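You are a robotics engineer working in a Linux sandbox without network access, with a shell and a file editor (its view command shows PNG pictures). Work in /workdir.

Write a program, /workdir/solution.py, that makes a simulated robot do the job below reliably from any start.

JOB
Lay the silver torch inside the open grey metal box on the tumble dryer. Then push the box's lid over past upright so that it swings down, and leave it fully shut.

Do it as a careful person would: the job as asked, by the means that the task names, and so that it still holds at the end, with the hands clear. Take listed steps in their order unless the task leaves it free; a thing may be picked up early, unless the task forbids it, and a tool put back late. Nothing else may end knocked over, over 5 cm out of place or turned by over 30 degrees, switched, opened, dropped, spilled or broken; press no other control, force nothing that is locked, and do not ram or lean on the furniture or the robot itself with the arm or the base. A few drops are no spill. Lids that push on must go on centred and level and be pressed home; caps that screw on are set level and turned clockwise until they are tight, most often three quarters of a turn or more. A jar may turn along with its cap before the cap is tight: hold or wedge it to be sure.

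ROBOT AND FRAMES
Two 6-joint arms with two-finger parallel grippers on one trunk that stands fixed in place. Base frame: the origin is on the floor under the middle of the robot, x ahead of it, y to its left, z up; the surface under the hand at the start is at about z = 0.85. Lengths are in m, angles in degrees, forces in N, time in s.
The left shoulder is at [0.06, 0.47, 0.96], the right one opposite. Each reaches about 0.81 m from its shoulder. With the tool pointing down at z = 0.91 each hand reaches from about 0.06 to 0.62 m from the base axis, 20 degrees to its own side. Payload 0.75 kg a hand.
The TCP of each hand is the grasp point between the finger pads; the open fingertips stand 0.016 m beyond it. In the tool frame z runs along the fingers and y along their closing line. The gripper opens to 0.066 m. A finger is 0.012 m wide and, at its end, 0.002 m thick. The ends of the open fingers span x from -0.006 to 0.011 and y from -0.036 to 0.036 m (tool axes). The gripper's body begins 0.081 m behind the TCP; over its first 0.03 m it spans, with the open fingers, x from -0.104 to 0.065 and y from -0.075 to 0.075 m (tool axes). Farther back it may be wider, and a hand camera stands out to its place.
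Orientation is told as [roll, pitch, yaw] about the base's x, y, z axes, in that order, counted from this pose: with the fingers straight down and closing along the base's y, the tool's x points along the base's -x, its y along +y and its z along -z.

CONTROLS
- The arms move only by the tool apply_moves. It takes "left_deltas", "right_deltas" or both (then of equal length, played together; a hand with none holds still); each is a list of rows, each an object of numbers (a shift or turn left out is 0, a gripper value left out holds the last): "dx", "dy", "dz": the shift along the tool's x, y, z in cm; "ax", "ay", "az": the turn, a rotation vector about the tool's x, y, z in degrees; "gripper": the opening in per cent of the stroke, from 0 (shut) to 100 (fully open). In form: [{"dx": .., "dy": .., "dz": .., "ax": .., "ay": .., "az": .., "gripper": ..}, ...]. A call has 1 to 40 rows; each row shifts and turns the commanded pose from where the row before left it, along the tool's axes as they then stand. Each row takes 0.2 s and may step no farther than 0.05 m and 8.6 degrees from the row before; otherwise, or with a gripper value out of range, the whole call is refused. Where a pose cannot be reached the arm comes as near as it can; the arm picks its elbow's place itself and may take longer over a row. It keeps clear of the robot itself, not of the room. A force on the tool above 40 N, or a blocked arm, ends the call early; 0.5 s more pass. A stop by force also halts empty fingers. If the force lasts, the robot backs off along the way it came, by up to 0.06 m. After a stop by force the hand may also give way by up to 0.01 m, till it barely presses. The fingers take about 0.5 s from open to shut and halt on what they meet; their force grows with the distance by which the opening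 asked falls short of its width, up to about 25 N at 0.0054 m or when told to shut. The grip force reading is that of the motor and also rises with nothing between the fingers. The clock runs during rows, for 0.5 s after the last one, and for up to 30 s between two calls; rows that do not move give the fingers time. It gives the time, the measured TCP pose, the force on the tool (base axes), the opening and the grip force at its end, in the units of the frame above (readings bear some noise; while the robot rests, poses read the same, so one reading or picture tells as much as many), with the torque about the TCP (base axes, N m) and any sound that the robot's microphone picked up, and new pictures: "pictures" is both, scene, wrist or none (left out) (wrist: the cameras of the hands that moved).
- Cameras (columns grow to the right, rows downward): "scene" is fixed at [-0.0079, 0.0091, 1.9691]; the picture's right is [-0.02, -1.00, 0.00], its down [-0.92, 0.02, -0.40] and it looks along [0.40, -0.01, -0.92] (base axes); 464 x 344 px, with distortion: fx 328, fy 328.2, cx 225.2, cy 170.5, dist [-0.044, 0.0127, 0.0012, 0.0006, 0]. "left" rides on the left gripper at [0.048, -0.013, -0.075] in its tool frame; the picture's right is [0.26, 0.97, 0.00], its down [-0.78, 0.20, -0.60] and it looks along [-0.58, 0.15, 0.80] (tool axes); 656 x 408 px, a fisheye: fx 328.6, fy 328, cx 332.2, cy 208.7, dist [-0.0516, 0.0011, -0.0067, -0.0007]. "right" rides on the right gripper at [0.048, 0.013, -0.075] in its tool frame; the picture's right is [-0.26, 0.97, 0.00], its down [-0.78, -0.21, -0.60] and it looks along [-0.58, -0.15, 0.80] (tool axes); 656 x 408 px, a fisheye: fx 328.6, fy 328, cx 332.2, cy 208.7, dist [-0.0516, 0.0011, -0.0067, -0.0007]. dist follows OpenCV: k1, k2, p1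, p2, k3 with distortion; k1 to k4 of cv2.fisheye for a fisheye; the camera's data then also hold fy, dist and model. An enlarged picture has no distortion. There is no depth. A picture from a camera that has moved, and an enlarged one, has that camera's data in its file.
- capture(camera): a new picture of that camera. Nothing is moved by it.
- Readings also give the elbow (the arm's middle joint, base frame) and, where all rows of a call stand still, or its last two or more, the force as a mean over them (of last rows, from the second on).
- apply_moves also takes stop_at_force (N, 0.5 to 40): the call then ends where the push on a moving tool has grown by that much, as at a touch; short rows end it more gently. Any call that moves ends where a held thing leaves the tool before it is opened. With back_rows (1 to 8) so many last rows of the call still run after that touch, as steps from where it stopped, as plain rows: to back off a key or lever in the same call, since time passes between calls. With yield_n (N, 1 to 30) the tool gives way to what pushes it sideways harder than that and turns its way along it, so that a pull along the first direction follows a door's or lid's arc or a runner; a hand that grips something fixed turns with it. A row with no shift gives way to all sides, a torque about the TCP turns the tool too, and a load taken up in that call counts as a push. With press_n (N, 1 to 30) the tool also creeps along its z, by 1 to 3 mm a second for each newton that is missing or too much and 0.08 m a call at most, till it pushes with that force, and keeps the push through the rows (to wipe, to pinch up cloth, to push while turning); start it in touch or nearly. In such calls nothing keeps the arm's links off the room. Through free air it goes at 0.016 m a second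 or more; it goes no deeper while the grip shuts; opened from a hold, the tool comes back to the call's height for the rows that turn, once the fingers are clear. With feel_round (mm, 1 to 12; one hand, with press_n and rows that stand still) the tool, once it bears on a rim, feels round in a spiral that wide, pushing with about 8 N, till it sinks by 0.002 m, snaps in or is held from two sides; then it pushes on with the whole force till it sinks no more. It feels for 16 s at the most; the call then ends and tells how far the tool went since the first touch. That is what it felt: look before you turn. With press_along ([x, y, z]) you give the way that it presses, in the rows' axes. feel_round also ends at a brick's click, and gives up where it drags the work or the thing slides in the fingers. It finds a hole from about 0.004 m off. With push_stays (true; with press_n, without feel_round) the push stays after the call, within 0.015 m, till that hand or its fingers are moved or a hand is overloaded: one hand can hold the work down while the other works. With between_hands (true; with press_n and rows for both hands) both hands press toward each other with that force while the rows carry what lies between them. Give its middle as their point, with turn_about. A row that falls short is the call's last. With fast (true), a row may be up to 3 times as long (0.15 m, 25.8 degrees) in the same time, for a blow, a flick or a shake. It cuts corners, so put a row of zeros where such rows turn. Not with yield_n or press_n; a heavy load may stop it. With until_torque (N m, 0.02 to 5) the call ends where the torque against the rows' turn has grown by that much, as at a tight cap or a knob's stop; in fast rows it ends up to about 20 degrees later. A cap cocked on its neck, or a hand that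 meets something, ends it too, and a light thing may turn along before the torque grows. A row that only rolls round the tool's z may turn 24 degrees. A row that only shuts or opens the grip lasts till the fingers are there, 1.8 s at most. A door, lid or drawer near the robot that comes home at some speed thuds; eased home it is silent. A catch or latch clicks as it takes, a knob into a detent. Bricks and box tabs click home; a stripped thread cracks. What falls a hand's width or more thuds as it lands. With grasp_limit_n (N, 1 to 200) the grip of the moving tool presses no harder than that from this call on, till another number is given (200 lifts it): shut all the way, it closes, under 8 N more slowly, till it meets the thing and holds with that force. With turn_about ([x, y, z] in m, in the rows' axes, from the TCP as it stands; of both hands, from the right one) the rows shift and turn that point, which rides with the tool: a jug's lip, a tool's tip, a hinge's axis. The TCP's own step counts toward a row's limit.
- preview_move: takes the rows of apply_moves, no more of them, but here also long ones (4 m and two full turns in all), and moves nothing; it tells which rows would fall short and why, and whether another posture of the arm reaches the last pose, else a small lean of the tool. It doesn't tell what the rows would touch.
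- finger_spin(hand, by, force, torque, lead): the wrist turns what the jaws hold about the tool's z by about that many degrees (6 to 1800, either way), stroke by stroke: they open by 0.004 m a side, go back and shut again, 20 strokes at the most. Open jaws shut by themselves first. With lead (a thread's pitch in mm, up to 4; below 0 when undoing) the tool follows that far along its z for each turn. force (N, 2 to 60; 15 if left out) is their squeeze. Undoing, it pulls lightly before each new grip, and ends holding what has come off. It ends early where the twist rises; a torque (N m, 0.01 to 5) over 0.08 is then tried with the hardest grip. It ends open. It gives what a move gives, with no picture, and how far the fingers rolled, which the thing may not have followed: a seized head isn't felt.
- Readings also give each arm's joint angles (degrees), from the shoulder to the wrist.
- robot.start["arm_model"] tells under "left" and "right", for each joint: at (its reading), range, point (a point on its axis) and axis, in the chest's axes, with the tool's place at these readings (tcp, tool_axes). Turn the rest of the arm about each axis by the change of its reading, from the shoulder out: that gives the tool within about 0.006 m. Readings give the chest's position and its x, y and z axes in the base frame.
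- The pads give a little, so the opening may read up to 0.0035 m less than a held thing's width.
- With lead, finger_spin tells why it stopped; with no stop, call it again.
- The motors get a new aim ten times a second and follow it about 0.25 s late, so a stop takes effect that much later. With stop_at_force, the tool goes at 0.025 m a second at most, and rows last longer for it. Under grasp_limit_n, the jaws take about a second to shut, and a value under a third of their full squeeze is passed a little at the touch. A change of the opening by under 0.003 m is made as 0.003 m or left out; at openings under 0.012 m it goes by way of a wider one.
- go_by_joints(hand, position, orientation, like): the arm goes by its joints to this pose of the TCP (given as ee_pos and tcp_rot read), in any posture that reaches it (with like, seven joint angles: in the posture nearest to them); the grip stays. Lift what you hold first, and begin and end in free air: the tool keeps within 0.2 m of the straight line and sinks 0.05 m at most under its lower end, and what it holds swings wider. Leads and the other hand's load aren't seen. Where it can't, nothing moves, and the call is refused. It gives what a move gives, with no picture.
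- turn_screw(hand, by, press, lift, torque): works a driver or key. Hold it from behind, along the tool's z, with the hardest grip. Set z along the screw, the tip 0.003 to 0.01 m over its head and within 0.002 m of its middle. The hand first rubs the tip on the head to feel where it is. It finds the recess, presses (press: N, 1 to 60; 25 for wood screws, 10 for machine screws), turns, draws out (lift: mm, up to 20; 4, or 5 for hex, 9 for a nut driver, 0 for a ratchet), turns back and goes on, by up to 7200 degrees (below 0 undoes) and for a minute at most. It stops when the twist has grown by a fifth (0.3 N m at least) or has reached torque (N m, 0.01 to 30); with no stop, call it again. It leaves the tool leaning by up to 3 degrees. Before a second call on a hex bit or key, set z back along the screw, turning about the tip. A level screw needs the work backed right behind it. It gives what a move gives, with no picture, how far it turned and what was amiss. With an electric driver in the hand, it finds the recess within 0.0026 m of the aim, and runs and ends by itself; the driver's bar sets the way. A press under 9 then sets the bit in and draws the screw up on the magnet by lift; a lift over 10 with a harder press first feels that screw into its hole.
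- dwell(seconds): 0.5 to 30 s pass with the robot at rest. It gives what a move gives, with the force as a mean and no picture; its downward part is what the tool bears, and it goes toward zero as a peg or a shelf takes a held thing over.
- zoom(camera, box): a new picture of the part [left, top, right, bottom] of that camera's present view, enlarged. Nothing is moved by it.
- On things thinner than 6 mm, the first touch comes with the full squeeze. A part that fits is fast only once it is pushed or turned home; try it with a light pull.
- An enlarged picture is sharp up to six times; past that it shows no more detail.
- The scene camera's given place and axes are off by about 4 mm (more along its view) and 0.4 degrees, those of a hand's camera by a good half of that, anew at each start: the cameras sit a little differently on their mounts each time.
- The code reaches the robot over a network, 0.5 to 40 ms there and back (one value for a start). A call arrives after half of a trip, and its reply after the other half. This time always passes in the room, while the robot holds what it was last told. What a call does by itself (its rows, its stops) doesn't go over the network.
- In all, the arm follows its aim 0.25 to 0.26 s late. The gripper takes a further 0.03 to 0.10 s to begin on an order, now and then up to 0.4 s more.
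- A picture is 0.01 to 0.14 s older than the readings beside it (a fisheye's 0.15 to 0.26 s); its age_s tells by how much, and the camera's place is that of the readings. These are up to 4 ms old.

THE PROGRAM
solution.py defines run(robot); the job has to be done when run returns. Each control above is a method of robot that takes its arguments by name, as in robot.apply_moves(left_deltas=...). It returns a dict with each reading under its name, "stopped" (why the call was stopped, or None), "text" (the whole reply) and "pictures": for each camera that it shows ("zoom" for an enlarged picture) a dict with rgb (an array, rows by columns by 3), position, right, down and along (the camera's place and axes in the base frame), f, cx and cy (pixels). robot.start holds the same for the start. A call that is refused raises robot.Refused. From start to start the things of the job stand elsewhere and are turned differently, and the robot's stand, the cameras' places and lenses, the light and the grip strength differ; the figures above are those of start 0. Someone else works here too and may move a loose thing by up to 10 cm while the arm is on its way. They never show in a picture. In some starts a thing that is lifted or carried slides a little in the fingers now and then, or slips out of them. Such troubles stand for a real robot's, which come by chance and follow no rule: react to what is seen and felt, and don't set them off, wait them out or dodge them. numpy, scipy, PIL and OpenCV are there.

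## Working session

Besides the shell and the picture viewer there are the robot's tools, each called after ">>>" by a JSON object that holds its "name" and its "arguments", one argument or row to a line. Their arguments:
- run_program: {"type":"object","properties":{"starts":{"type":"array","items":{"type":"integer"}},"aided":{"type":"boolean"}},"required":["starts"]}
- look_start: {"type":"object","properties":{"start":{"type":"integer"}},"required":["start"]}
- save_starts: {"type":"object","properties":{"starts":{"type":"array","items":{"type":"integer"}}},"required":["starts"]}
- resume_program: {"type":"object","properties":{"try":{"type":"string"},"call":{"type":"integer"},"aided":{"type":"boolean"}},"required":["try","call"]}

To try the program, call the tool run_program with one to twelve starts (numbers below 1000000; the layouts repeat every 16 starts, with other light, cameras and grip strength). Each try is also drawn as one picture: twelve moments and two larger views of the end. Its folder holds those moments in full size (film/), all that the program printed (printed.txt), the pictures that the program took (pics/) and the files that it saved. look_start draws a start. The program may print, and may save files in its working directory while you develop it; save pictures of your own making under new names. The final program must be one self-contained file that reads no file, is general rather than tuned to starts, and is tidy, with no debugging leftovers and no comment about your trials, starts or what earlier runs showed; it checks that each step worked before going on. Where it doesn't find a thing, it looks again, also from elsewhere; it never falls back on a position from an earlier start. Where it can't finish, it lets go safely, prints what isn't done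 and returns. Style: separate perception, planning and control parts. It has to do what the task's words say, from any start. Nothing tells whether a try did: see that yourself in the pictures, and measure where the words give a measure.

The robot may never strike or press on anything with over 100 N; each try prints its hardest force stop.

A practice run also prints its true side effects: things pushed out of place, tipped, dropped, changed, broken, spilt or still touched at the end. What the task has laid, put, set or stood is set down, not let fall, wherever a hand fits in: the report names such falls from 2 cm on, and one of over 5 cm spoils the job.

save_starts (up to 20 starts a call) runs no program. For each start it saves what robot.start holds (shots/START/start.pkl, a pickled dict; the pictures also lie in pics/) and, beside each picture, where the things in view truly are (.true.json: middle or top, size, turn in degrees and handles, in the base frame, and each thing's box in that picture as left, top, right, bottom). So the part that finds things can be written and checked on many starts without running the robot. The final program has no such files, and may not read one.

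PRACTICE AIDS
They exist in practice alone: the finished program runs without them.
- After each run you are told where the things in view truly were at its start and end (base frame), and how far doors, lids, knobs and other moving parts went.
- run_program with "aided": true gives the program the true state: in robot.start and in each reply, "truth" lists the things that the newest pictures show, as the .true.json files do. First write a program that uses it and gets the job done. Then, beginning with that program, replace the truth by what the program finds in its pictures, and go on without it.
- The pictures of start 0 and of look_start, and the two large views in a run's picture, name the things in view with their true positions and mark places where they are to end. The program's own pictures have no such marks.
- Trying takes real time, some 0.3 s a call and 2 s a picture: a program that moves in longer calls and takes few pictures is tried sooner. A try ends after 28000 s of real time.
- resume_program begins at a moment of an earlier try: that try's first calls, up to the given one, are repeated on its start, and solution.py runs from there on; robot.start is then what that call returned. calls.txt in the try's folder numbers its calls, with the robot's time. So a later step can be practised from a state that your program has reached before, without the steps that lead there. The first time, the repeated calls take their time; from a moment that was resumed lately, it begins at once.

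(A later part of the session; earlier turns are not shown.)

>>> {"name": "run_program", "arguments": {
  "starts": [204,205,206,207,208,209,210,211,212,213,214,215],
  "aided": true
}}

```text
start 204: the program ran to its end; ended at 114 s after 59 calls; force stops 0; side effects: none; picture: runs/009_start204/film.png
truly, at the start (base frame, m): torch middle [0.454, 0.158, 0.872], turned -43.0 degrees; cash box top [0.495, -0.009, 0.854], turned 180.0 degrees; cash box lid middle [0.495, -0.139, 0.984], turned to 105.0 degrees (shut 0.0, open 105.0); washing machine program dial middle [0.346, -0.495, 0.776], turned to -0.0 degrees (shut 0.0, open 315.0); tumble dryer water tank middle [0.408, 0.348, 0.768], slid to 0.0 (shut 0.0, open 0.2); washing machine soap drawer middle [0.437, -0.314, 0.77], slid to 0.0 (shut 0.0, open 0.2); clothes peg middle [0.598, 0.348, 0.855], turned -45.0 degrees; peg jaw middle [0.605, 0.35, 0.855], turned to -0.0 degrees (shut 0.0, open 14.0); pink towel middle [0.438, 0.895, 1.173], its own corners [[0.458, 0.758, 1.055], [0.45, 1.012, 1.061], [0.433, 1.022, 1.056], [0.426, 0.773, 1.061]], 14% lying open
truly, at the end (base frame, m): torch middle [0.508, 0.0, 0.876], turned -1.0 degrees; cash box lid middle [0.495, -0.007, 0.926], turned to -0.0 degrees (shut 0.0, open 105.0); washing machine program dial middle [0.346, -0.495, 0.776], turned to -0.0 degrees (shut 0.0, open 315.0); tumble dryer water tank middle [0.408, 0.348, 0.768], slid to 0.0 (shut 0.0, open 0.2); clothes peg middle [0.598, 0.348, 0.855], turned -45.0 degrees; peg jaw middle [0.605, 0.35, 0.855], turned to -0.0 degrees (shut 0.0, open 14.0); washing machine soap drawer middle [0.437, -0.314, 0.77], slid to 0.0 (shut 0.0, open 0.2)
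truly, parts that move: cash box lid turns from 0 (shut) to 105 (open) degrees: 105 at the start, -0 to 105 on the way, -0 at the end; washing machine program dial turns from 0 (shut) to 315 (open) degrees: -0 at the start, -0 to -0 on the way, -0 at the end; tumble dryer water tank slides from 0 (shut) to 200 (open) mm: 0 at the start, 0 to 0 on the way, 0 at the end; washing machine soap drawer slides from 0 (shut) to 200 (open) mm: 0 at the start, 0 to 0 on the way, 0 at the end; peg jaw turns from 0 (shut) to 14 (open) degrees: -0 at the start, -0 to -0 on the way, -0 at the end; tumble dryer power button slides from 0 (shut) to 2 (open) mm: -0 at the start, -0 to -0 on the way, -0 at the end; tumble dryer program dial turns from 0 (shut) to 315 (open) degrees: -0 at the start, -0 to -0 on the way, -0 at the end; tumble dryer start button slides from 0 (shut) to 2 (open) mm: -0 at the start, -0 to -0 on the way, -0 at the end

start 205: the program ran to its end; ended at 112 s after 60 calls; force stops 0; side effects: none; picture: runs/009_start205/film.png
truly, at the start (base frame, m): torch middle [0.407, 0.235, 0.872], turned 14.0 degrees; cash box top [0.495, 0.041, 0.854], turned 180.0 degrees; cash box lid middle [0.495, -0.089, 0.984], turned to 105.0 degrees (shut 0.0, open 105.0); washing machine program dial middle [0.346, -0.445, 0.776], turned to -0.0 degrees (shut 0.0, open 315.0); tumble dryer water tank middle [0.408, 0.398, 0.768], slid to 0.0 (shut 0.0, open 0.2); clothes peg middle [0.598, 0.398, 0.855], turned -45.0 degrees; peg jaw middle [0.605, 0.4, 0.855], turned to -0.0 degrees (shut 0.0, open 14.0)
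truly, at the end (base frame, m): torch middle [0.506, 0.041, 0.876], turned -13.0 degrees; cash box top [0.499, 0.034, 0.854], turned 180.0 degrees; cash box lid middle [0.499, 0.036, 0.926], turned to -0.0 degrees (shut 0.0, open 105.0); washing machine program dial middle [0.346, -0.445, 0.776], turned to -0.0 degrees (shut 0.0, open 315.0); tumble dryer water tank middle [0.408, 0.398, 0.768], slid to 0.0 (shut 0.0, open 0.2); clothes peg middle [0.598, 0.398, 0.855], turned -45.0 degrees; peg jaw middle [0.605, 0.4, 0.855], turned to -0.0 degrees (shut 0.0, open 14.0)
truly, parts that move: cash box lid turns from 0 (shut) to 105 (open) degrees: 105 at the start, -0 to 105 on the way, -0 at the end; washing machine program dial turns from 0 (shut) to 315 (open) degrees: -0 at the start, -0 to -0 on the way, -0 at the end; tumble dryer water tank slides from 0 (shut) to 200 (open) mm: 0 at the start, 0 to 0 on the way, 0 at the end; peg jaw turns from 0 (shut) to 14 (open) degrees: -0 at the start, -0 to -0 on the way, -0 at the end; tumble dryer power button slides from 0 (shut) to 2 (open) mm: -0 at the start, -0 to -0 on the way, -0 at the end; tumble dryer program dial turns from 0 (shut) to 315 (open) degrees: -0 at the start, -0 to -0 on the way, -0 at the end; tumble dryer start button slides from 0 (shut) to 2 (open) mm: -0 at the start, -0 to -0 on the way, -0 at the end; peg jaw turns from 0 (shut) to 14 (open) degrees: -0 at the start, -0 to -0 on the way, -0 at the end

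start 206: the program ran to its end; ended at 157 s after 80 calls; force stops 0; side effects: none; picture: runs/009_start206/film.png
truly, at the start (base frame, m): torch middle [0.487, 0.137, 0.872], turned 18.0 degrees; cash box top [0.544, -0.014, 0.854], turned 179.0 degrees; cash box lid middle [0.543, -0.144, 0.984], turned to 105.0 degrees (shut 0.0, open 105.0); washing machine program dial middle [0.396, -0.495, 0.776], turned to -0.0 degrees (shut 0.0, open 315.0); tumble dryer water tank middle [0.458, 0.348, 0.768], slid to 0.0 (shut 0.0, open 0.2)
truly, at the end (base frame, m): torch middle [0.532, -0.027, 0.876], turned -25.0 degrees; cash box lid middle [0.544, -0.01, 0.926], turned to -0.0 degrees (shut 0.0, open 105.0); washing machine program dial middle [0.396, -0.495, 0.776], turned to -0.0 degrees (shut 0.0, open 315.0)
truly, parts that move: cash box lid turns from 0 (shut) to 105 (open) degrees: 105 at the start, -0 to 105 on the way, -0 at the end; washing machine program dial turns from 0 (shut) to 315 (open) degrees: -0 at the start, -0 to -0 on the way, -0 at the end; tumble dryer water tank slides from 0 (shut) to 200 (open) mm: 0 at the start, 0 to 0 on the way, 0 at the end; tumble dryer power button slides from 0 (shut) to 2 (open) mm: -0 at the start, -0 to -0 on the way, -0 at the end; tumble dryer program dial turns from 0 (shut) to 315 (open) degrees: -0 at the start, -0 to -0 on the way, -0 at the end; tumble dryer start button slides from 0 (shut) to 2 (open) mm: -0 at the start, -0 to -0 on the way, -0 at the end; peg jaw turns from 0 (shut) to 14 (open) degrees: -0 at the start, -0 to -0 on the way, -0 at the end; peg jaw turns from 0 (shut) to 14 (open) degrees: -0 at the start, -0 to -0 on the way, -0 at the end

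start 207: the program ran to its end; ended at 274 s after 123 calls; force stops 0; side effects: torch was let fall 4 cm into its place; picture: runs/009_start207/film.png
truly, at the start (base frame, m): torch middle [0.48, 0.125, 0.872], turned 176.0 degrees; cash box top [0.545, -0.059, 0.854], turned 180.0 degrees; cash box lid middle [0.545, -0.189, 0.984], turned to 105.0 degrees (shut 0.0, open 105.0); washing machine program dial middle [0.396, -0.545, 0.776], turned to -0.0 degrees (shut 0.0, open 315.0); pink towel middle [0.488, 0.845, 1.173], its own corners [[0.508, 0.708, 1.055], [0.5, 0.962, 1.061], [0.483, 0.972, 1.056], [0.476, 0.723, 1.061]], 14% lying open; washing machine soap drawer middle [0.487, -0.364, 0.77], slid to 0.0 (shut 0.0, open 0.2)
truly, at the end (base frame, m): torch middle [0.498, 0.116, 0.871], turned 174.0 degrees; cash box top [0.545, -0.059, 0.854], turned 180.0 degrees; cash box lid middle [0.545, -0.189, 0.984], turned to 105.0 degrees (shut 0.0, open 105.0); washing machine program dial middle [0.396, -0.545, 0.776], turned to -0.0 degrees (shut 0.0, open 315.0); washing machine soap drawer middle [0.487, -0.364, 0.77], slid to 0.0 (shut 0.0, open 0.2)
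truly, parts that move: cash box lid turns from 0 (shut) to 105 (open) degrees: 105 at the start, 105 to 105 on the way, 105 at the end; washing machine program dial turns from 0 (shut) to 315 (open) degrees: -0 at the start, -0 to -0 on the way, -0 at the end; washing machine soap drawer slides from 0 (shut) to 200 (open) mm: 0 at the start, 0 to 0 on the way, 0 at the end; tumble dryer power button slides from 0 (shut) to 2 (open) mm: -0 at the start, -0 to -0 on the way, -0 at the end; tumble dryer program dial turns from 0 (shut) to 315 (open) degrees: -0 at the start, -0 to -0 on the way, -0 at the end; tumble dryer start button slides from 0 (shut) to 2 (open) mm: -0 at the start, -0 to -0 on the way, -0 at the end; peg jaw turns from 0 (shut) to 14 (open) degrees: -0 at the start, -0 to -0 on the way, -0 at the end; peg jaw turns from 0 (shut) to 14 (open) degrees: -0 at the start, -0 to -0 on the way, -0 at the end

start 208: the program ran to its end; ended at 145 s after 66 calls; force stops 0; side effects: torch was dropped, not set down; torch was let fall 10 cm into its place; picture: runs/009_start208/film.png
truly, at the start (base frame, m): torch middle [0.375, 0.19, 0.872], turned 84.0 degrees; cash box top [0.445, -0.059, 0.854], turned 180.0 degrees; cash box lid middle [0.445, -0.189, 0.984], turned to 105.0 degrees (shut 0.0, open 105.0); pink towel middle [0.388, 0.845, 1.173], its own corners [[0.408, 0.708, 1.055], [0.4, 0.962, 1.061], [0.383, 0.972, 1.056], [0.376, 0.723, 1.061]], 14% lying open; washing machine program dial middle [0.296, -0.545, 0.776], turned to -0.0 degrees (shut 0.0, open 315.0); washing machine soap drawer middle [0.387, -0.364, 0.77], slid to 0.0 (shut 0.0, open 0.2); tumble dryer water tank middle [0.358, 0.298,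 0.768], slid to 0.0 (shut 0.0, open 0.2); clothes peg middle [0.548, 0.298, 0.855], turned -45.0 degrees; peg jaw middle [0.555, 0.3, 0.855], turned to -0.0 degrees (shut 0.0, open 14.0); laundry liquid bottle middle [0.693, -0.432, 0.97], turned -91.0 degrees; starch bottle middle [0.69, -0.524, 0.97], turned -77.0 degrees
truly, at the end (base frame, m): torch middle [0.41, -0.026, 0.876], turned 1.0 degrees; cash box lid middle [0.445, -0.057, 0.926], turned to -0.0 degrees (shut 0.0, open 105.0); pink towel middle [0.388, 0.845, 1.173], its own corners [[0.408, 0.708, 1.055], [0.4, 0.962, 1.061], [0.383, 0.972, 1.056], [0.376, 0.723, 1.061]], 14% lying open; washing machine program dial middle [0.296, -0.545, 0.776], turned to -0.0 degrees (shut 0.0, open 315.0); washing machine soap drawer middle [0.387, -0.364, 0.77], slid to 0.0 (shut 0.0, open 0.2); tumble dryer water tank middle [0.358, 0.298, 0.768], slid to 0.0 (shut 0.0, open 0.2); clothes peg middle [0.548, 0.298, 0.855], turned -45.0 degrees; peg jaw middle [0.555, 0.3, 0.855], turned to -0.0 degrees (shut 0.0, open 14.0); laundry liquid bottle middle [0.693, -0.432, 0.97], turned -91.0 degrees
truly, parts that move: cash box lid turns from 0 (shut) to 105 (open) degrees: 105 at the start, -0 to 105 on the way, -0 at the end; washing machine program dial turns from 0 (shut) to 315 (open) degrees: -0 at the start, -0 to -0 on the way, -0 at the end; washing machine soap drawer slides from 0 (shut) to 200 (open) mm: 0 at the start, 0 to 0 on the way, 0 at the end; tumble dryer water tank slides from 0 (shut) to 200 (open) mm: 0 at the start, 0 to 0 on the way, 0 at the end; peg jaw turns from 0 (shut) to 14 (open) degrees: -0 at the start, -0 to -0 on the way, -0 at the end; tumble dryer power button slides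 from 0 (shut) to 2 (open) mm: -0 at the start, -0 to -0 on the way, -0 at the end; tumble dryer program dial turns from 0 (shut) to 315 (open) degrees: -0 at the start, -0 to -0 on the way, -0 at the end; tumble dryer start button slides from 0 (shut) to 2 (open) mm: -0 at the start, -0 to -0 on the way, -0 at the end

start 209: the program ran to its end; ended at 302 s after 137 calls; force stops 0; side effects: none; picture: runs/009_start209/film.png
truly, at the start (base frame, m): torch middle [0.383, 0.326, 0.872], turned -139.0 degrees; cash box top [0.445, -0.009, 0.854], turned 180.0 degrees; cash box lid middle [0.445, -0.139, 0.984], turned to 105.0 degrees (shut 0.0, open 105.0); washing machine program dial middle [0.296, -0.495, 0.776], turned to -0.0 degrees (shut 0.0, open 315.0); clothes peg middle [0.548, 0.348, 0.855], turned -45.0 degrees; tumble dryer water tank middle [0.358, 0.348, 0.768], slid to 0.0 (shut 0.0, open 0.2); peg jaw middle [0.555, 0.35, 0.855], turned to -0.0 degrees (shut 0.0, open 14.0); washing machine soap drawer middle [0.387, -0.314, 0.77], slid to 0.0 (shut 0.0, open 0.2); pink towel middle [0.388, 0.895, 1.173], its own corners [[0.408, 0.758, 1.055], [0.4, 1.012, 1.061], [0.383, 1.022, 1.056], [0.376, 0.773, 1.061]], 14% lying open; starch bottle middle [0.69, -0.474, 0.97], turned -77.0 degrees; clothes peg middle [0.592, 0.329, 0.855], turned -70.0 degrees; peg jaw middle [0.6, 0.328, 0.855], turned to -0.0 degrees (shut 0.0, open 14.0)
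truly, at the end (base frame, m): torch middle [0.45, 0.0, 0.876], turned -2.0 degrees; cash box top [0.447, -0.007, 0.854], turned 179.0 degrees; cash box lid middle [0.445, -0.137, 0.984], turned to 105.0 degrees (shut 0.0, open 105.0); washing machine program dial middle [0.296, -0.495, 0.776], turned to -0.0 degrees (shut 0.0, open 315.0); clothes peg middle [0.548, 0.348, 0.855], turned -45.0 degrees; tumble dryer water tank middle [0.358, 0.348, 0.768], slid to 0.0 (shut 0.0, open 0.2); peg jaw middle [0.555, 0.35, 0.855], turned to -0.0 degrees (shut 0.0, open 14.0); washing machine soap drawer middle [0.387, -0.314, 0.77], slid to 0.0 (shut 0.0, open 0.2); pink towel middle [0.388, 0.895, 1.173], its own corners [[0.408, 0.758, 1.055], [0.4, 1.012, 1.061], [0.383, 1.022, 1.056], [0.376, 0.773, 1.061]], 14% lying open; clothes peg middle [0.592, 0.329, 0.855], turned -70.0 degrees; starch bottle middle [0.69, -0.474, 0.97], turned -77.0 degrees; peg jaw middle [0.6, 0.328, 0.855], turned to -0.0 degrees (shut 0.0, open 14.0)
truly, parts that move: cash box lid turns from 0 (shut) to 105 (open) degrees: 105 at the start, 105 to 105 on the way, 105 at the end; washing machine program dial turns from 0 (shut) to 315 (open) degrees: -0 at the start, -0 to -0 on the way, -0 at the end; tumble dryer water tank slides from 0 (shut) to 200 (open) mm: 0 at the start, 0 to 0 on the way, 0 at the end; peg jaw turns from 0 (shut) to 14 (open) degrees: -0 at the start, -0 to -0 on the way, -0 at the end; washing machine soap drawer slides from 0 (shut) to 200 (open) mm: 0 at the start, 0 to 0 on the way, 0 at the end; peg jaw turns from 0 (shut) to 14 (open) degrees: -0 at the start, -0 to -0 on the way, -0 at the end; tumble dryer power button slides from 0 (shut) to 2 (open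) mm: -0 at the start, -0 to -0 on the way, -0 at the end; tumble dryer program dial turns from 0 (shut) to 315 (open) degrees: -0 at the start, -0 to -0 on the way, -0 at the end

start 210: the program ran to its end; ended at 119 s after 60 calls; force stops 0; side effects: none; picture: runs/009_start210/film.png
truly, at the start (base frame, m): torch middle [0.495, 0.321, 0.872], turned -110.0 degrees; cash box top [0.545, 0.041, 0.854], turned 180.0 degrees; cash box lid middle [0.545, -0.089, 0.984], turned to 105.0 degrees (shut 0.0, open 105.0); washing machine program dial middle [0.396, -0.445, 0.776], turned to -0.0 degrees (shut 0.0, open 315.0); tumble dryer water tank middle [0.458, 0.398, 0.768], slid to 0.0 (shut 0.0, open 0.2)
truly, at the end (base frame, m): torch middle [0.549, 0.038, 0.876], turned -15.0 degrees; cash box lid middle [0.548, 0.046, 0.926], turned to -0.0 degrees (shut 0.0, open 105.0); washing machine program dial middle [0.396, -0.445, 0.776], turned to -0.0 degrees (shut 0.0, open 315.0); tumble dryer water tank middle [0.458, 0.398, 0.768], slid to 0.0 (shut 0.0, open 0.2)
truly, parts that move: cash box lid turns from 0 (shut) to 105 (open) degrees: 105 at the start, -0 to 105 on the way, -0 at the end; washing machine program dial turns from 0 (shut) to 315 (open) degrees: -0 at the start, -0 to -0 on the way, -0 at the end; tumble dryer water tank slides from 0 (shut) to 200 (open) mm: 0 at the start, 0 to 0 on the way, 0 at the end; tumble dryer power button slides from 0 (shut) to 2 (open) mm: -0 at the start, -0 to -0 on the way, -0 at the end; tumble dryer program dial turns from 0 (shut) to 315 (open) degrees: -0 at the start, -0 to -0 on the way, -0 at the end; tumble dryer start button slides from 0 (shut) to 2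 (open) mm: -0 at the start, -0 to -0 on the way, -0 at the end; peg jaw turns from 0 (shut) to 14 (open) degrees: -0 at the start, -0 to -0 on the way, -0 at the end; peg jaw turns from 0 (shut) to 14 (open) degrees: -0 at the start, -0 to -0 on the way, -0 at the end

start 211: the program ran to its end; ended at 157 s after 81 calls; force stops 0; side effects: none; picture: runs/009_start211/film.png
truly, at the start (base frame, m): torch middle [0.531, 0.332, 0.872], turned 68.0 degrees; cash box top [0.545, 0.091, 0.854], turned 180.0 degrees; cash box lid middle [0.545, -0.039, 0.984], turned to 105.0 degrees (shut 0.0, open 105.0); washing machine program dial middle [0.396, -0.395, 0.776], turned to -0.0 degrees (shut 0.0, open 315.0); tumble dryer water tank middle [0.458, 0.448, 0.768], slid to 0.0 (shut 0.0, open 0.2); tumble dryer program dial middle [0.376, 0.265, 0.776], turned to -0.0 degrees (shut 0.0, open 315.0)
truly, at the end (base frame, m): torch middle [0.573, 0.1, 0.876], turned -1.0 degrees; cash box lid middle [0.545, 0.093, 0.926], turned to -0.0 degrees (shut 0.0, open 105.0); washing machine program dial middle [0.396, -0.395, 0.776], turned to -0.0 degrees (shut 0.0, open 315.0); tumble dryer water tank middle [0.458, 0.448, 0.768], slid to 0.0 (shut 0.0, open 0.2); tumble dryer program dial middle [0.376, 0.265, 0.776], turned to -0.0 degrees (shut 0.0, open 315.0)
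truly, parts that move: cash box lid turns from 0 (shut) to 105 (open) degrees: 105 at the start, -0 to 105 on the way, -0 at the end; washing machine program dial turns from 0 (shut) to 315 (open) degrees: -0 at the start, -0 to -0 on the way, -0 at the end; tumble dryer water tank slides from 0 (shut) to 200 (open) mm: 0 at the start, 0 to 0 on the way, 0 at the end; tumble dryer program dial turns from 0 (shut) to 315 (open) degrees: -0 at the start, -0 to -0 on the way, -0 at the end; tumble dryer power button slides from 0 (shut) to 2 (open) mm: -0 at the start, -0 to -0 on the way, -0 at the end; tumble dryer start button slides from 0 (shut) to 2 (open) mm: -0 at the start, -0 to -0 on the way, -0 at the end; peg jaw turns from 0 (shut) to 14 (open) degrees: -0 at the start, -0 to -0 on the way, -0 at the end; peg jaw turns from 0 (shut) to 14 (open) degrees: -0 at the start, -0 to -0 on the way, -0 at the end

start 212: the program ran to its end; ended at 113 s after 59 calls; force stops 0; side effects: none; picture: runs/009_start212/film.png
truly, at the start (base frame, m): torch middle [0.395, 0.092, 0.872], turned 60.0 degrees; cash box top [0.495, -0.059, 0.854], turned 180.0 degrees; cash box lid middle [0.495, -0.189, 0.984], turned to 105.0 degrees (shut 0.0, open 105.0); washing machine program dial middle [0.346, -0.545, 0.776], turned to -0.0 degrees (shut 0.0, open 315.0); pink towel middle [0.438, 0.845, 1.173], its own corners [[0.458, 0.708, 1.055], [0.45, 0.962, 1.061], [0.433, 0.972, 1.056], [0.426, 0.723, 1.061]], 14% lying open; washing machine soap drawer middle [0.437, -0.364, 0.77], slid to 0.0 (shut 0.0, open 0.2); tumble dryer water tank middle [0.408, 0.298, 0.768], slid to 0.0 (shut 0.0, open 0.2)
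truly, at the end (base frame, m): torch middle [0.463, -0.012, 0.876], turned 176.0 degrees; cash box lid middle [0.493, -0.044, 0.926], turned to -0.0 degrees (shut 0.0, open 105.0); washing machine program dial middle [0.346, -0.545, 0.776], turned to -0.0 degrees (shut 0.0, open 315.0); washing machine soap drawer middle [0.437, -0.364, 0.77], slid to 0.0 (shut 0.0, open 0.2); tumble dryer water tank middle [0.408, 0.298, 0.768], slid to 0.0 (shut 0.0, open 0.2)
truly, parts that move: cash box lid turns from 0 (shut) to 105 (open) degrees: 105 at the start, -0 to 105 on the way, -0 at the end; washing machine program dial turns from 0 (shut) to 315 (open) degrees: -0 at the start, -0 to -0 on the way, -0 at the end; washing machine soap drawer slides from 0 (shut) to 200 (open) mm: 0 at the start, 0 to 0 on the way, 0 at the end; tumble dryer water tank slides from 0 (shut) to 200 (open) mm: 0 at the start, 0 to 0 on the way, 0 at the end; tumble dryer power button slides from 0 (shut) to 2 (open) mm: -0 at the start, -0 to -0 on the way, -0 at the end; tumble dryer program dial turns from 0 (shut) to 315 (open) degrees: -0 at the start, -0 to -0 on the way, -0 at the end; tumble dryer start button slides from 0 (shut) to 2 (open) mm: -0 at the start, -0 to -0 on the way, -0 at the end; peg jaw turns from 0 (shut) to 14 (open) degrees: -0 at the start, -0 to -0 on the way, -0 at the end

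start 213: the program ran to its end; ended at 118 s after 60 calls; force stops 0; side effects: none; picture: runs/009_start213/film.png
truly, at the start (base frame, m): torch middle [0.373, 0.196, 0.872], turned -80.0 degrees; cash box top [0.445, -0.059, 0.854], turned 180.0 degrees; cash box lid middle [0.445, -0.189, 0.984], turned to 105.0 degrees (shut 0.0, open 105.0); pink towel middle [0.388, 0.845, 1.173], its own corners [[0.408, 0.708, 1.055], [0.4, 0.962, 1.061], [0.383, 0.972, 1.056], [0.376, 0.723, 1.061]], 14% lying open; washing machine program dial middle [0.296, -0.545, 0.776], turned to -0.0 degrees (shut 0.0, open 315.0); washing machine soap drawer middle [0.387, -0.364, 0.77], slid to 0.0 (shut 0.0, open 0.2); tumble dryer water tank middle [0.358, 0.298, 0.768], slid to 0.0 (shut 0.0, open 0.2); clothes peg middle [0.548, 0.298, 0.855], turned -45.0 degrees; peg jaw middle [0.555, 0.3, 0.855], turned to -0.0 degrees (shut 0.0, open 14.0); laundry liquid bottle middle [0.693, -0.432, 0.97], turned -91.0 degrees; starch bottle middle [0.69, -0.524, 0.97], turned -77.0 degrees
truly, at the end (base frame, m): torch middle [0.44, -0.066, 0.876], turned -19.0 degrees; cash box lid middle [0.448, -0.056, 0.926], turned to -0.0 degrees (shut 0.0, open 105.0); washing machine program dial middle [0.296, -0.545, 0.776], turned to -0.0 degrees (shut 0.0, open 315.0); washing machine soap drawer middle [0.387, -0.364, 0.77], slid to 0.0 (shut 0.0, open 0.2); clothes peg middle [0.548, 0.298, 0.855], turned -45.0 degrees; peg jaw middle [0.555, 0.3, 0.855], turned to -0.0 degrees (shut 0.0, open 14.0); laundry liquid bottle middle [0.693, -0.432, 0.97], turned -91.0 degrees; starch bottle middle [0.69, -0.524, 0.97], turned -77.0 degrees
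truly, parts that move: cash box lid turns from 0 (shut) to 105 (open) degrees: 105 at the start, -0 to 105 on the way, -0 at the end; washing machine program dial turns from 0 (shut) to 315 (open) degrees: -0 at the start, -0 to -0 on the way, -0 at the end; washing machine soap drawer slides from 0 (shut) to 200 (open) mm: 0 at the start, 0 to 0 on the way, 0 at the end; tumble dryer water tank slides from 0 (shut) to 200 (open) mm: 0 at the start, 0 to 0 on the way, 0 at the end; peg jaw turns from 0 (shut) to 14 (open) degrees: -0 at the start, -0 to -0 on the way, -0 at the end; tumble dryer power button slides from 0 (shut) to 2 (open) mm: -0 at the start, -0 to -0 on the way, -0 at the end; tumble dryer program dial turns from 0 (shut) to 315 (open) degrees: -0 at the start, -0 to -0 on the way, -0 at the end; tumble dryer start button slides from 0 (shut) to 2 (open) mm: -0 at the start, -0 to -0 on the way, -0 at the end

start 214: the program ran to its end; ended at 246 s after 112 calls; force stops 1, the hardest at 40 N; side effects: none; picture: runs/009_start214/film.png
truly, at the start (base frame, m): torch middle [0.482, 0.311, 0.872], turned 36.0 degrees; cash box top [0.545, -0.009, 0.854], turned 180.0 degrees; cash box lid middle [0.545, -0.139, 0.984], turned to 105.0 degrees (shut 0.0, open 105.0); washing machine program dial middle [0.396, -0.495, 0.776], turned to -0.0 degrees (shut 0.0, open 315.0); tumble dryer water tank middle [0.458, 0.348, 0.768], slid to 0.0 (shut 0.0, open 0.2)
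truly, at the end (base frame, m): torch middle [0.516, 0.155, 0.87], turned 122.0 degrees; cash box top [0.546, -0.006, 0.854], turned 179.0 degrees; cash box lid middle [0.545, -0.136, 0.984], turned to 105.0 degrees (shut 0.0, open 105.0); washing machine program dial middle [0.396, -0.495, 0.776], turned to -0.0 degrees (shut 0.0, open 315.0); tumble dryer water tank middle [0.458, 0.348, 0.768], slid to 0.0 (shut 0.0, open 0.2)
truly, parts that move: cash box lid turns from 0 (shut) to 105 (open) degrees: 105 at the start, 105 to 105 on the way, 105 at the end; washing machine program dial turns from 0 (shut) to 315 (open) degrees: -0 at the start, -0 to -0 on the way, -0 at the end; tumble dryer water tank slides from 0 (shut) to 200 (open) mm: 0 at the start, 0 to 0 on the way, 0 at the end; tumble dryer power button slides from 0 (shut) to 2 (open) mm: -0 at the start, -0 to -0 on the way, -0 at the end; tumble dryer program dial turns from 0 (shut) to 315 (open) degrees: -0 at the start, -0 to -0 on the way, -0 at the end; tumble dryer start button slides from 0 (shut) to 2 (open) mm: -0 at the start, -0 to -0 on the way, -0 at the end; peg jaw turns from 0 (shut) to 14 (open) degrees: -0 at the start, -0 to -0 on the way, -0 at the end; peg jaw turns from 0 (shut) to 14 (open) degrees: -0 at the start, -0 to -0 on the way, -0 at the end

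start 215: the program ran to its end; ended at 125 s after 64 calls; force stops 0; side effects: none; picture: runs/009_start215/film.png
truly, at the start (base frame, m): torch middle [0.371, 0.283, 0.872], turned -160.0 degrees; cash box top [0.445, 0.041, 0.854], turned 180.0 degrees; cash box lid middle [0.445, -0.089, 0.984], turned to 105.0 degrees (shut 0.0, open 105.0); washing machine program dial middle [0.296, -0.445, 0.776], turned to -0.0 degrees (shut 0.0, open 315.0); clothes peg middle [0.548, 0.398, 0.855], turned -45.0 degrees; tumble dryer water tank middle [0.358, 0.398, 0.768], slid to 0.0 (shut 0.0, open 0.2); peg jaw middle [0.555, 0.4, 0.855], turned to -0.0 degrees (shut 0.0, open 14.0); clothes peg middle [0.592, 0.379, 0.855], turned -70.0 degrees; peg jaw middle [0.6, 0.378, 0.855], turned to -0.0 degrees (shut 0.0, open 14.0); washing machine soap drawer middle [0.387, -0.264, 0.77], slid to 0.0 (shut 0.0, open 0.2); starch bottle middle [0.69, -0.424, 0.97], turned -77.0 degrees
truly, at the end (base frame, m): torch middle [0.453, 0.047, 0.876], turned 178.0 degrees; cash box lid middle [0.444, 0.045, 0.926], turned to -0.0 degrees (shut 0.0, open 105.0); washing machine program dial middle [0.296, -0.445, 0.776], turned to -0.0 degrees (shut 0.0, open 315.0); clothes peg middle [0.548, 0.398, 0.855], turned -45.0 degrees; tumble dryer water tank middle [0.358, 0.398, 0.768], slid to 0.0 (shut 0.0, open 0.2); peg jaw middle [0.555, 0.4, 0.855], turned to -0.0 degrees (shut 0.0, open 14.0); clothes peg middle [0.592, 0.379, 0.855], turned -70.0 degrees; peg jaw middle [0.6, 0.378, 0.855], turned to -0.0 degrees (shut 0.0, open 14.0); washing machine soap drawer middle [0.387, -0.264, 0.77], slid to 0.0 (shut 0.0, open 0.2); starch bottle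 middle [0.69, -0.424, 0.97], turned -77.0 degrees
truly, parts that move: cash box lid turns from 0 (shut) to 105 (open) degrees: 105 at the start, -0 to 105 on the way, -0 at the end; washing machine program dial turns from 0 (shut) to 315 (open) degrees: -0 at the start, -0 to -0 on the way, -0 at the end; tumble dryer water tank slides from 0 (shut) to 200 (open) mm: 0 at the start, 0 to 0 on the way, 0 at the end; peg jaw turns from 0 (shut) to 14 (open) degrees: -0 at the start, -0 to -0 on the way, -0 at the end; peg jaw turns from 0 (shut) to 14 (open) degrees: -0 at the start, -0 to -0 on the way, -0 at the end; washing machine soap drawer slides from 0 (shut) to 200 (open) mm: 0 at the start, 0 to 0 on the way, 0 at the end; tumble dryer power button slides from 0 (shut) to 2 (open) mm: -0 at the start, -0 to -0 on the way, -0 at the end; tumble dryer program dial turns from 0 (shut) to 315 (open) degrees: -0 at the start, -0 to -0 on the way, -0 at the end
```

```bash
cd /workdir; ls; ls runs; wc -l dev/src/*.py; cut -c1-250 runs/009_start207/out.txt
```

```text
__pycache__
dev
pics
runs
shots
solution.py
start0
002_start7
003_start0
003_start11
004_start1
004_start11
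005_start16
005_start18
005_start20
005_start22
005_start25
005_start29
005_start30
005_start31
008_start200
008_start203
009_start204
009_start205
009_start206
009_start207
009_start208
009_start209
009_start210
009_start211
009_start212
009_start213
009_start214
009_start215
  167 dev/src/1_geometry.py
  304 dev/src/2a_core.py
  120 dev/src/2b_find.py
   95 dev/src/2c_cameras.py
  222 dev/src/3_planning.py
  143 dev/src/4_arm.py
  222 dev/src/5_job.py
 1273 total
      TRUE 0 torch [0.48, 0.125, 0.872, 176.0, 0.0]
      TRUE 0 cash box [0.545, -0.059, 0.854, 180.0, 0.0]
  2 box 0.33 [0.557 -0.062 -0.180]
  4 torch 0.643 1.46 [0.494 0.122 175.8]
  5 plan 0.00578 0.00638 [-4.2 41.5 -0.0] [-50.1 41.4 0.7]
  9 bias 0.448 [8.3 -2.6 4.2 -1.3 -0.3 0.2]
 13 box 0.329 [0.557 -0.062 -0.340]
 15 look 0.78 [6.8 -5.9 0.7 0.5 -0.4 -1.1]
 17 look 0.717 [6.8 -3.6 2.5 -1.3 0.4 -0.5]
 19 grasp [-1.3 3.2 -0.6] -0.567 0.0579
      TRUE 20 torch [0.48, 0.129, 0.872, 178.0, 0.0]
   ! 23 45.6 stopped in row 9 (left hand): the held thing left the tool; the commanded pose is now the measured one [] ['move', '<genexpr>', 'travel', 'rise']
      TRUE 23 torch [0.498, 0.116, 0.871, 174.0, 36.0]
Looking again, as the torch is not between the fingers.
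 29 box 0.33 [0.557 -0.062 -0.222]
 31 torch 0.546 1.3 [0.510 0.110 178.0]
 32 plan 0.00569 0.0077 [-2.0 44.8 -0.0] [-36.2 45.4 -3.0]
 36 bias 0.453 [7.6 -1.5 3.0 -1.3 0.3 -0.4]
 40 box 0.32 [0.557 -0.062 -0.200]
 42 look 0.47 [9.3 -5.7 19.5 2.1 -2.2 10.7]
Looking again, as the hand's camera does not show the torch where it was.
 47 box 0.331 [0.557 -0.062 -0.255]
 49 torch 0.541 0.888 [0.379 0.026 -94.0]
 50 plan 0.00847 0.00705 [-94.0 34.1 0.0] [-38.8 33.1 0.3]
 54 bias 0.411 [7.5 -4.3 5.2 -1.2 0.4 -0.4]
 58 box 0.33 [0.557 -0.062 -0.242]
 60 look 0.487 [6.7 7.3 2.7 -1.8 -4.2 -1.1]
Looking again, as the hand's camera does not show the torch where it was.
 65 box 0.331 [0.557 -0.062 -0.229]
 67 torch 0.53 1.29 [0.510 0.110 178.0]
 68 plan 0.00569 0.00928 [-2.0 44.8 -0.0] [-34.2 46.5 -4.3]
 72 bias 0.447 [7.9 -1.7 3.5 -1.0 0.4 -0.5]
 76 box 0.324 [0.557 -0.062 -0.245]
 78 look 0.479 [9.2 -4.2 10.5 1.3 -6.2 11.1]
Looking again, as the hand's camera does not show the torch where it was.
 83 box 0.331 [0.557 -0.062 -0.197]
 85 torch 0.535 1.3 [0.510 0.110 178.0]
 86 plan 0.00606 0.00929 [-2.0 44.8 -0.0] [-33.9 46.4 -4.3]
 90 bias 0.437 [7.1 -2.4 4.4 -0.8 0.7 -0.3]
 94 box 0.326 [0.557 -0.062 -0.300]
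 96 look 0.477 [3.1 9.7 6.1 -7.8 -3.3 -4.6]
Looking again, as the hand's camera does not show the torch where it was.
101 box 0.33 [0.557 -0.062 -0.308]
103 torch 0.536 1.3 [0.510 0.110 177.8]
104 plan 0.00843 0.00773 [-2.2 44.8 -0.0] [-37.6 45.3 -6.6]
108 bias 0.449 [7.0 -2.4 5.0 -0.9 0.4 -0.1]
112 box 0.324 [0.557 -0.062 -0.193]
114 look 0.556 [12.3 -0.0 4.2 -3.1 2.5 -2.8]
Looking again, as the hand's camera does not show the torch where it was.
119 box 0.331 [0.557 -0.062 -0.121]
121 torch 0.569 0.875 [0.383 0.149 -90.2]
Stopped, as no attempt got the torch into the box.
Not done: the torch is not laid in the box; the lid is not shut
```

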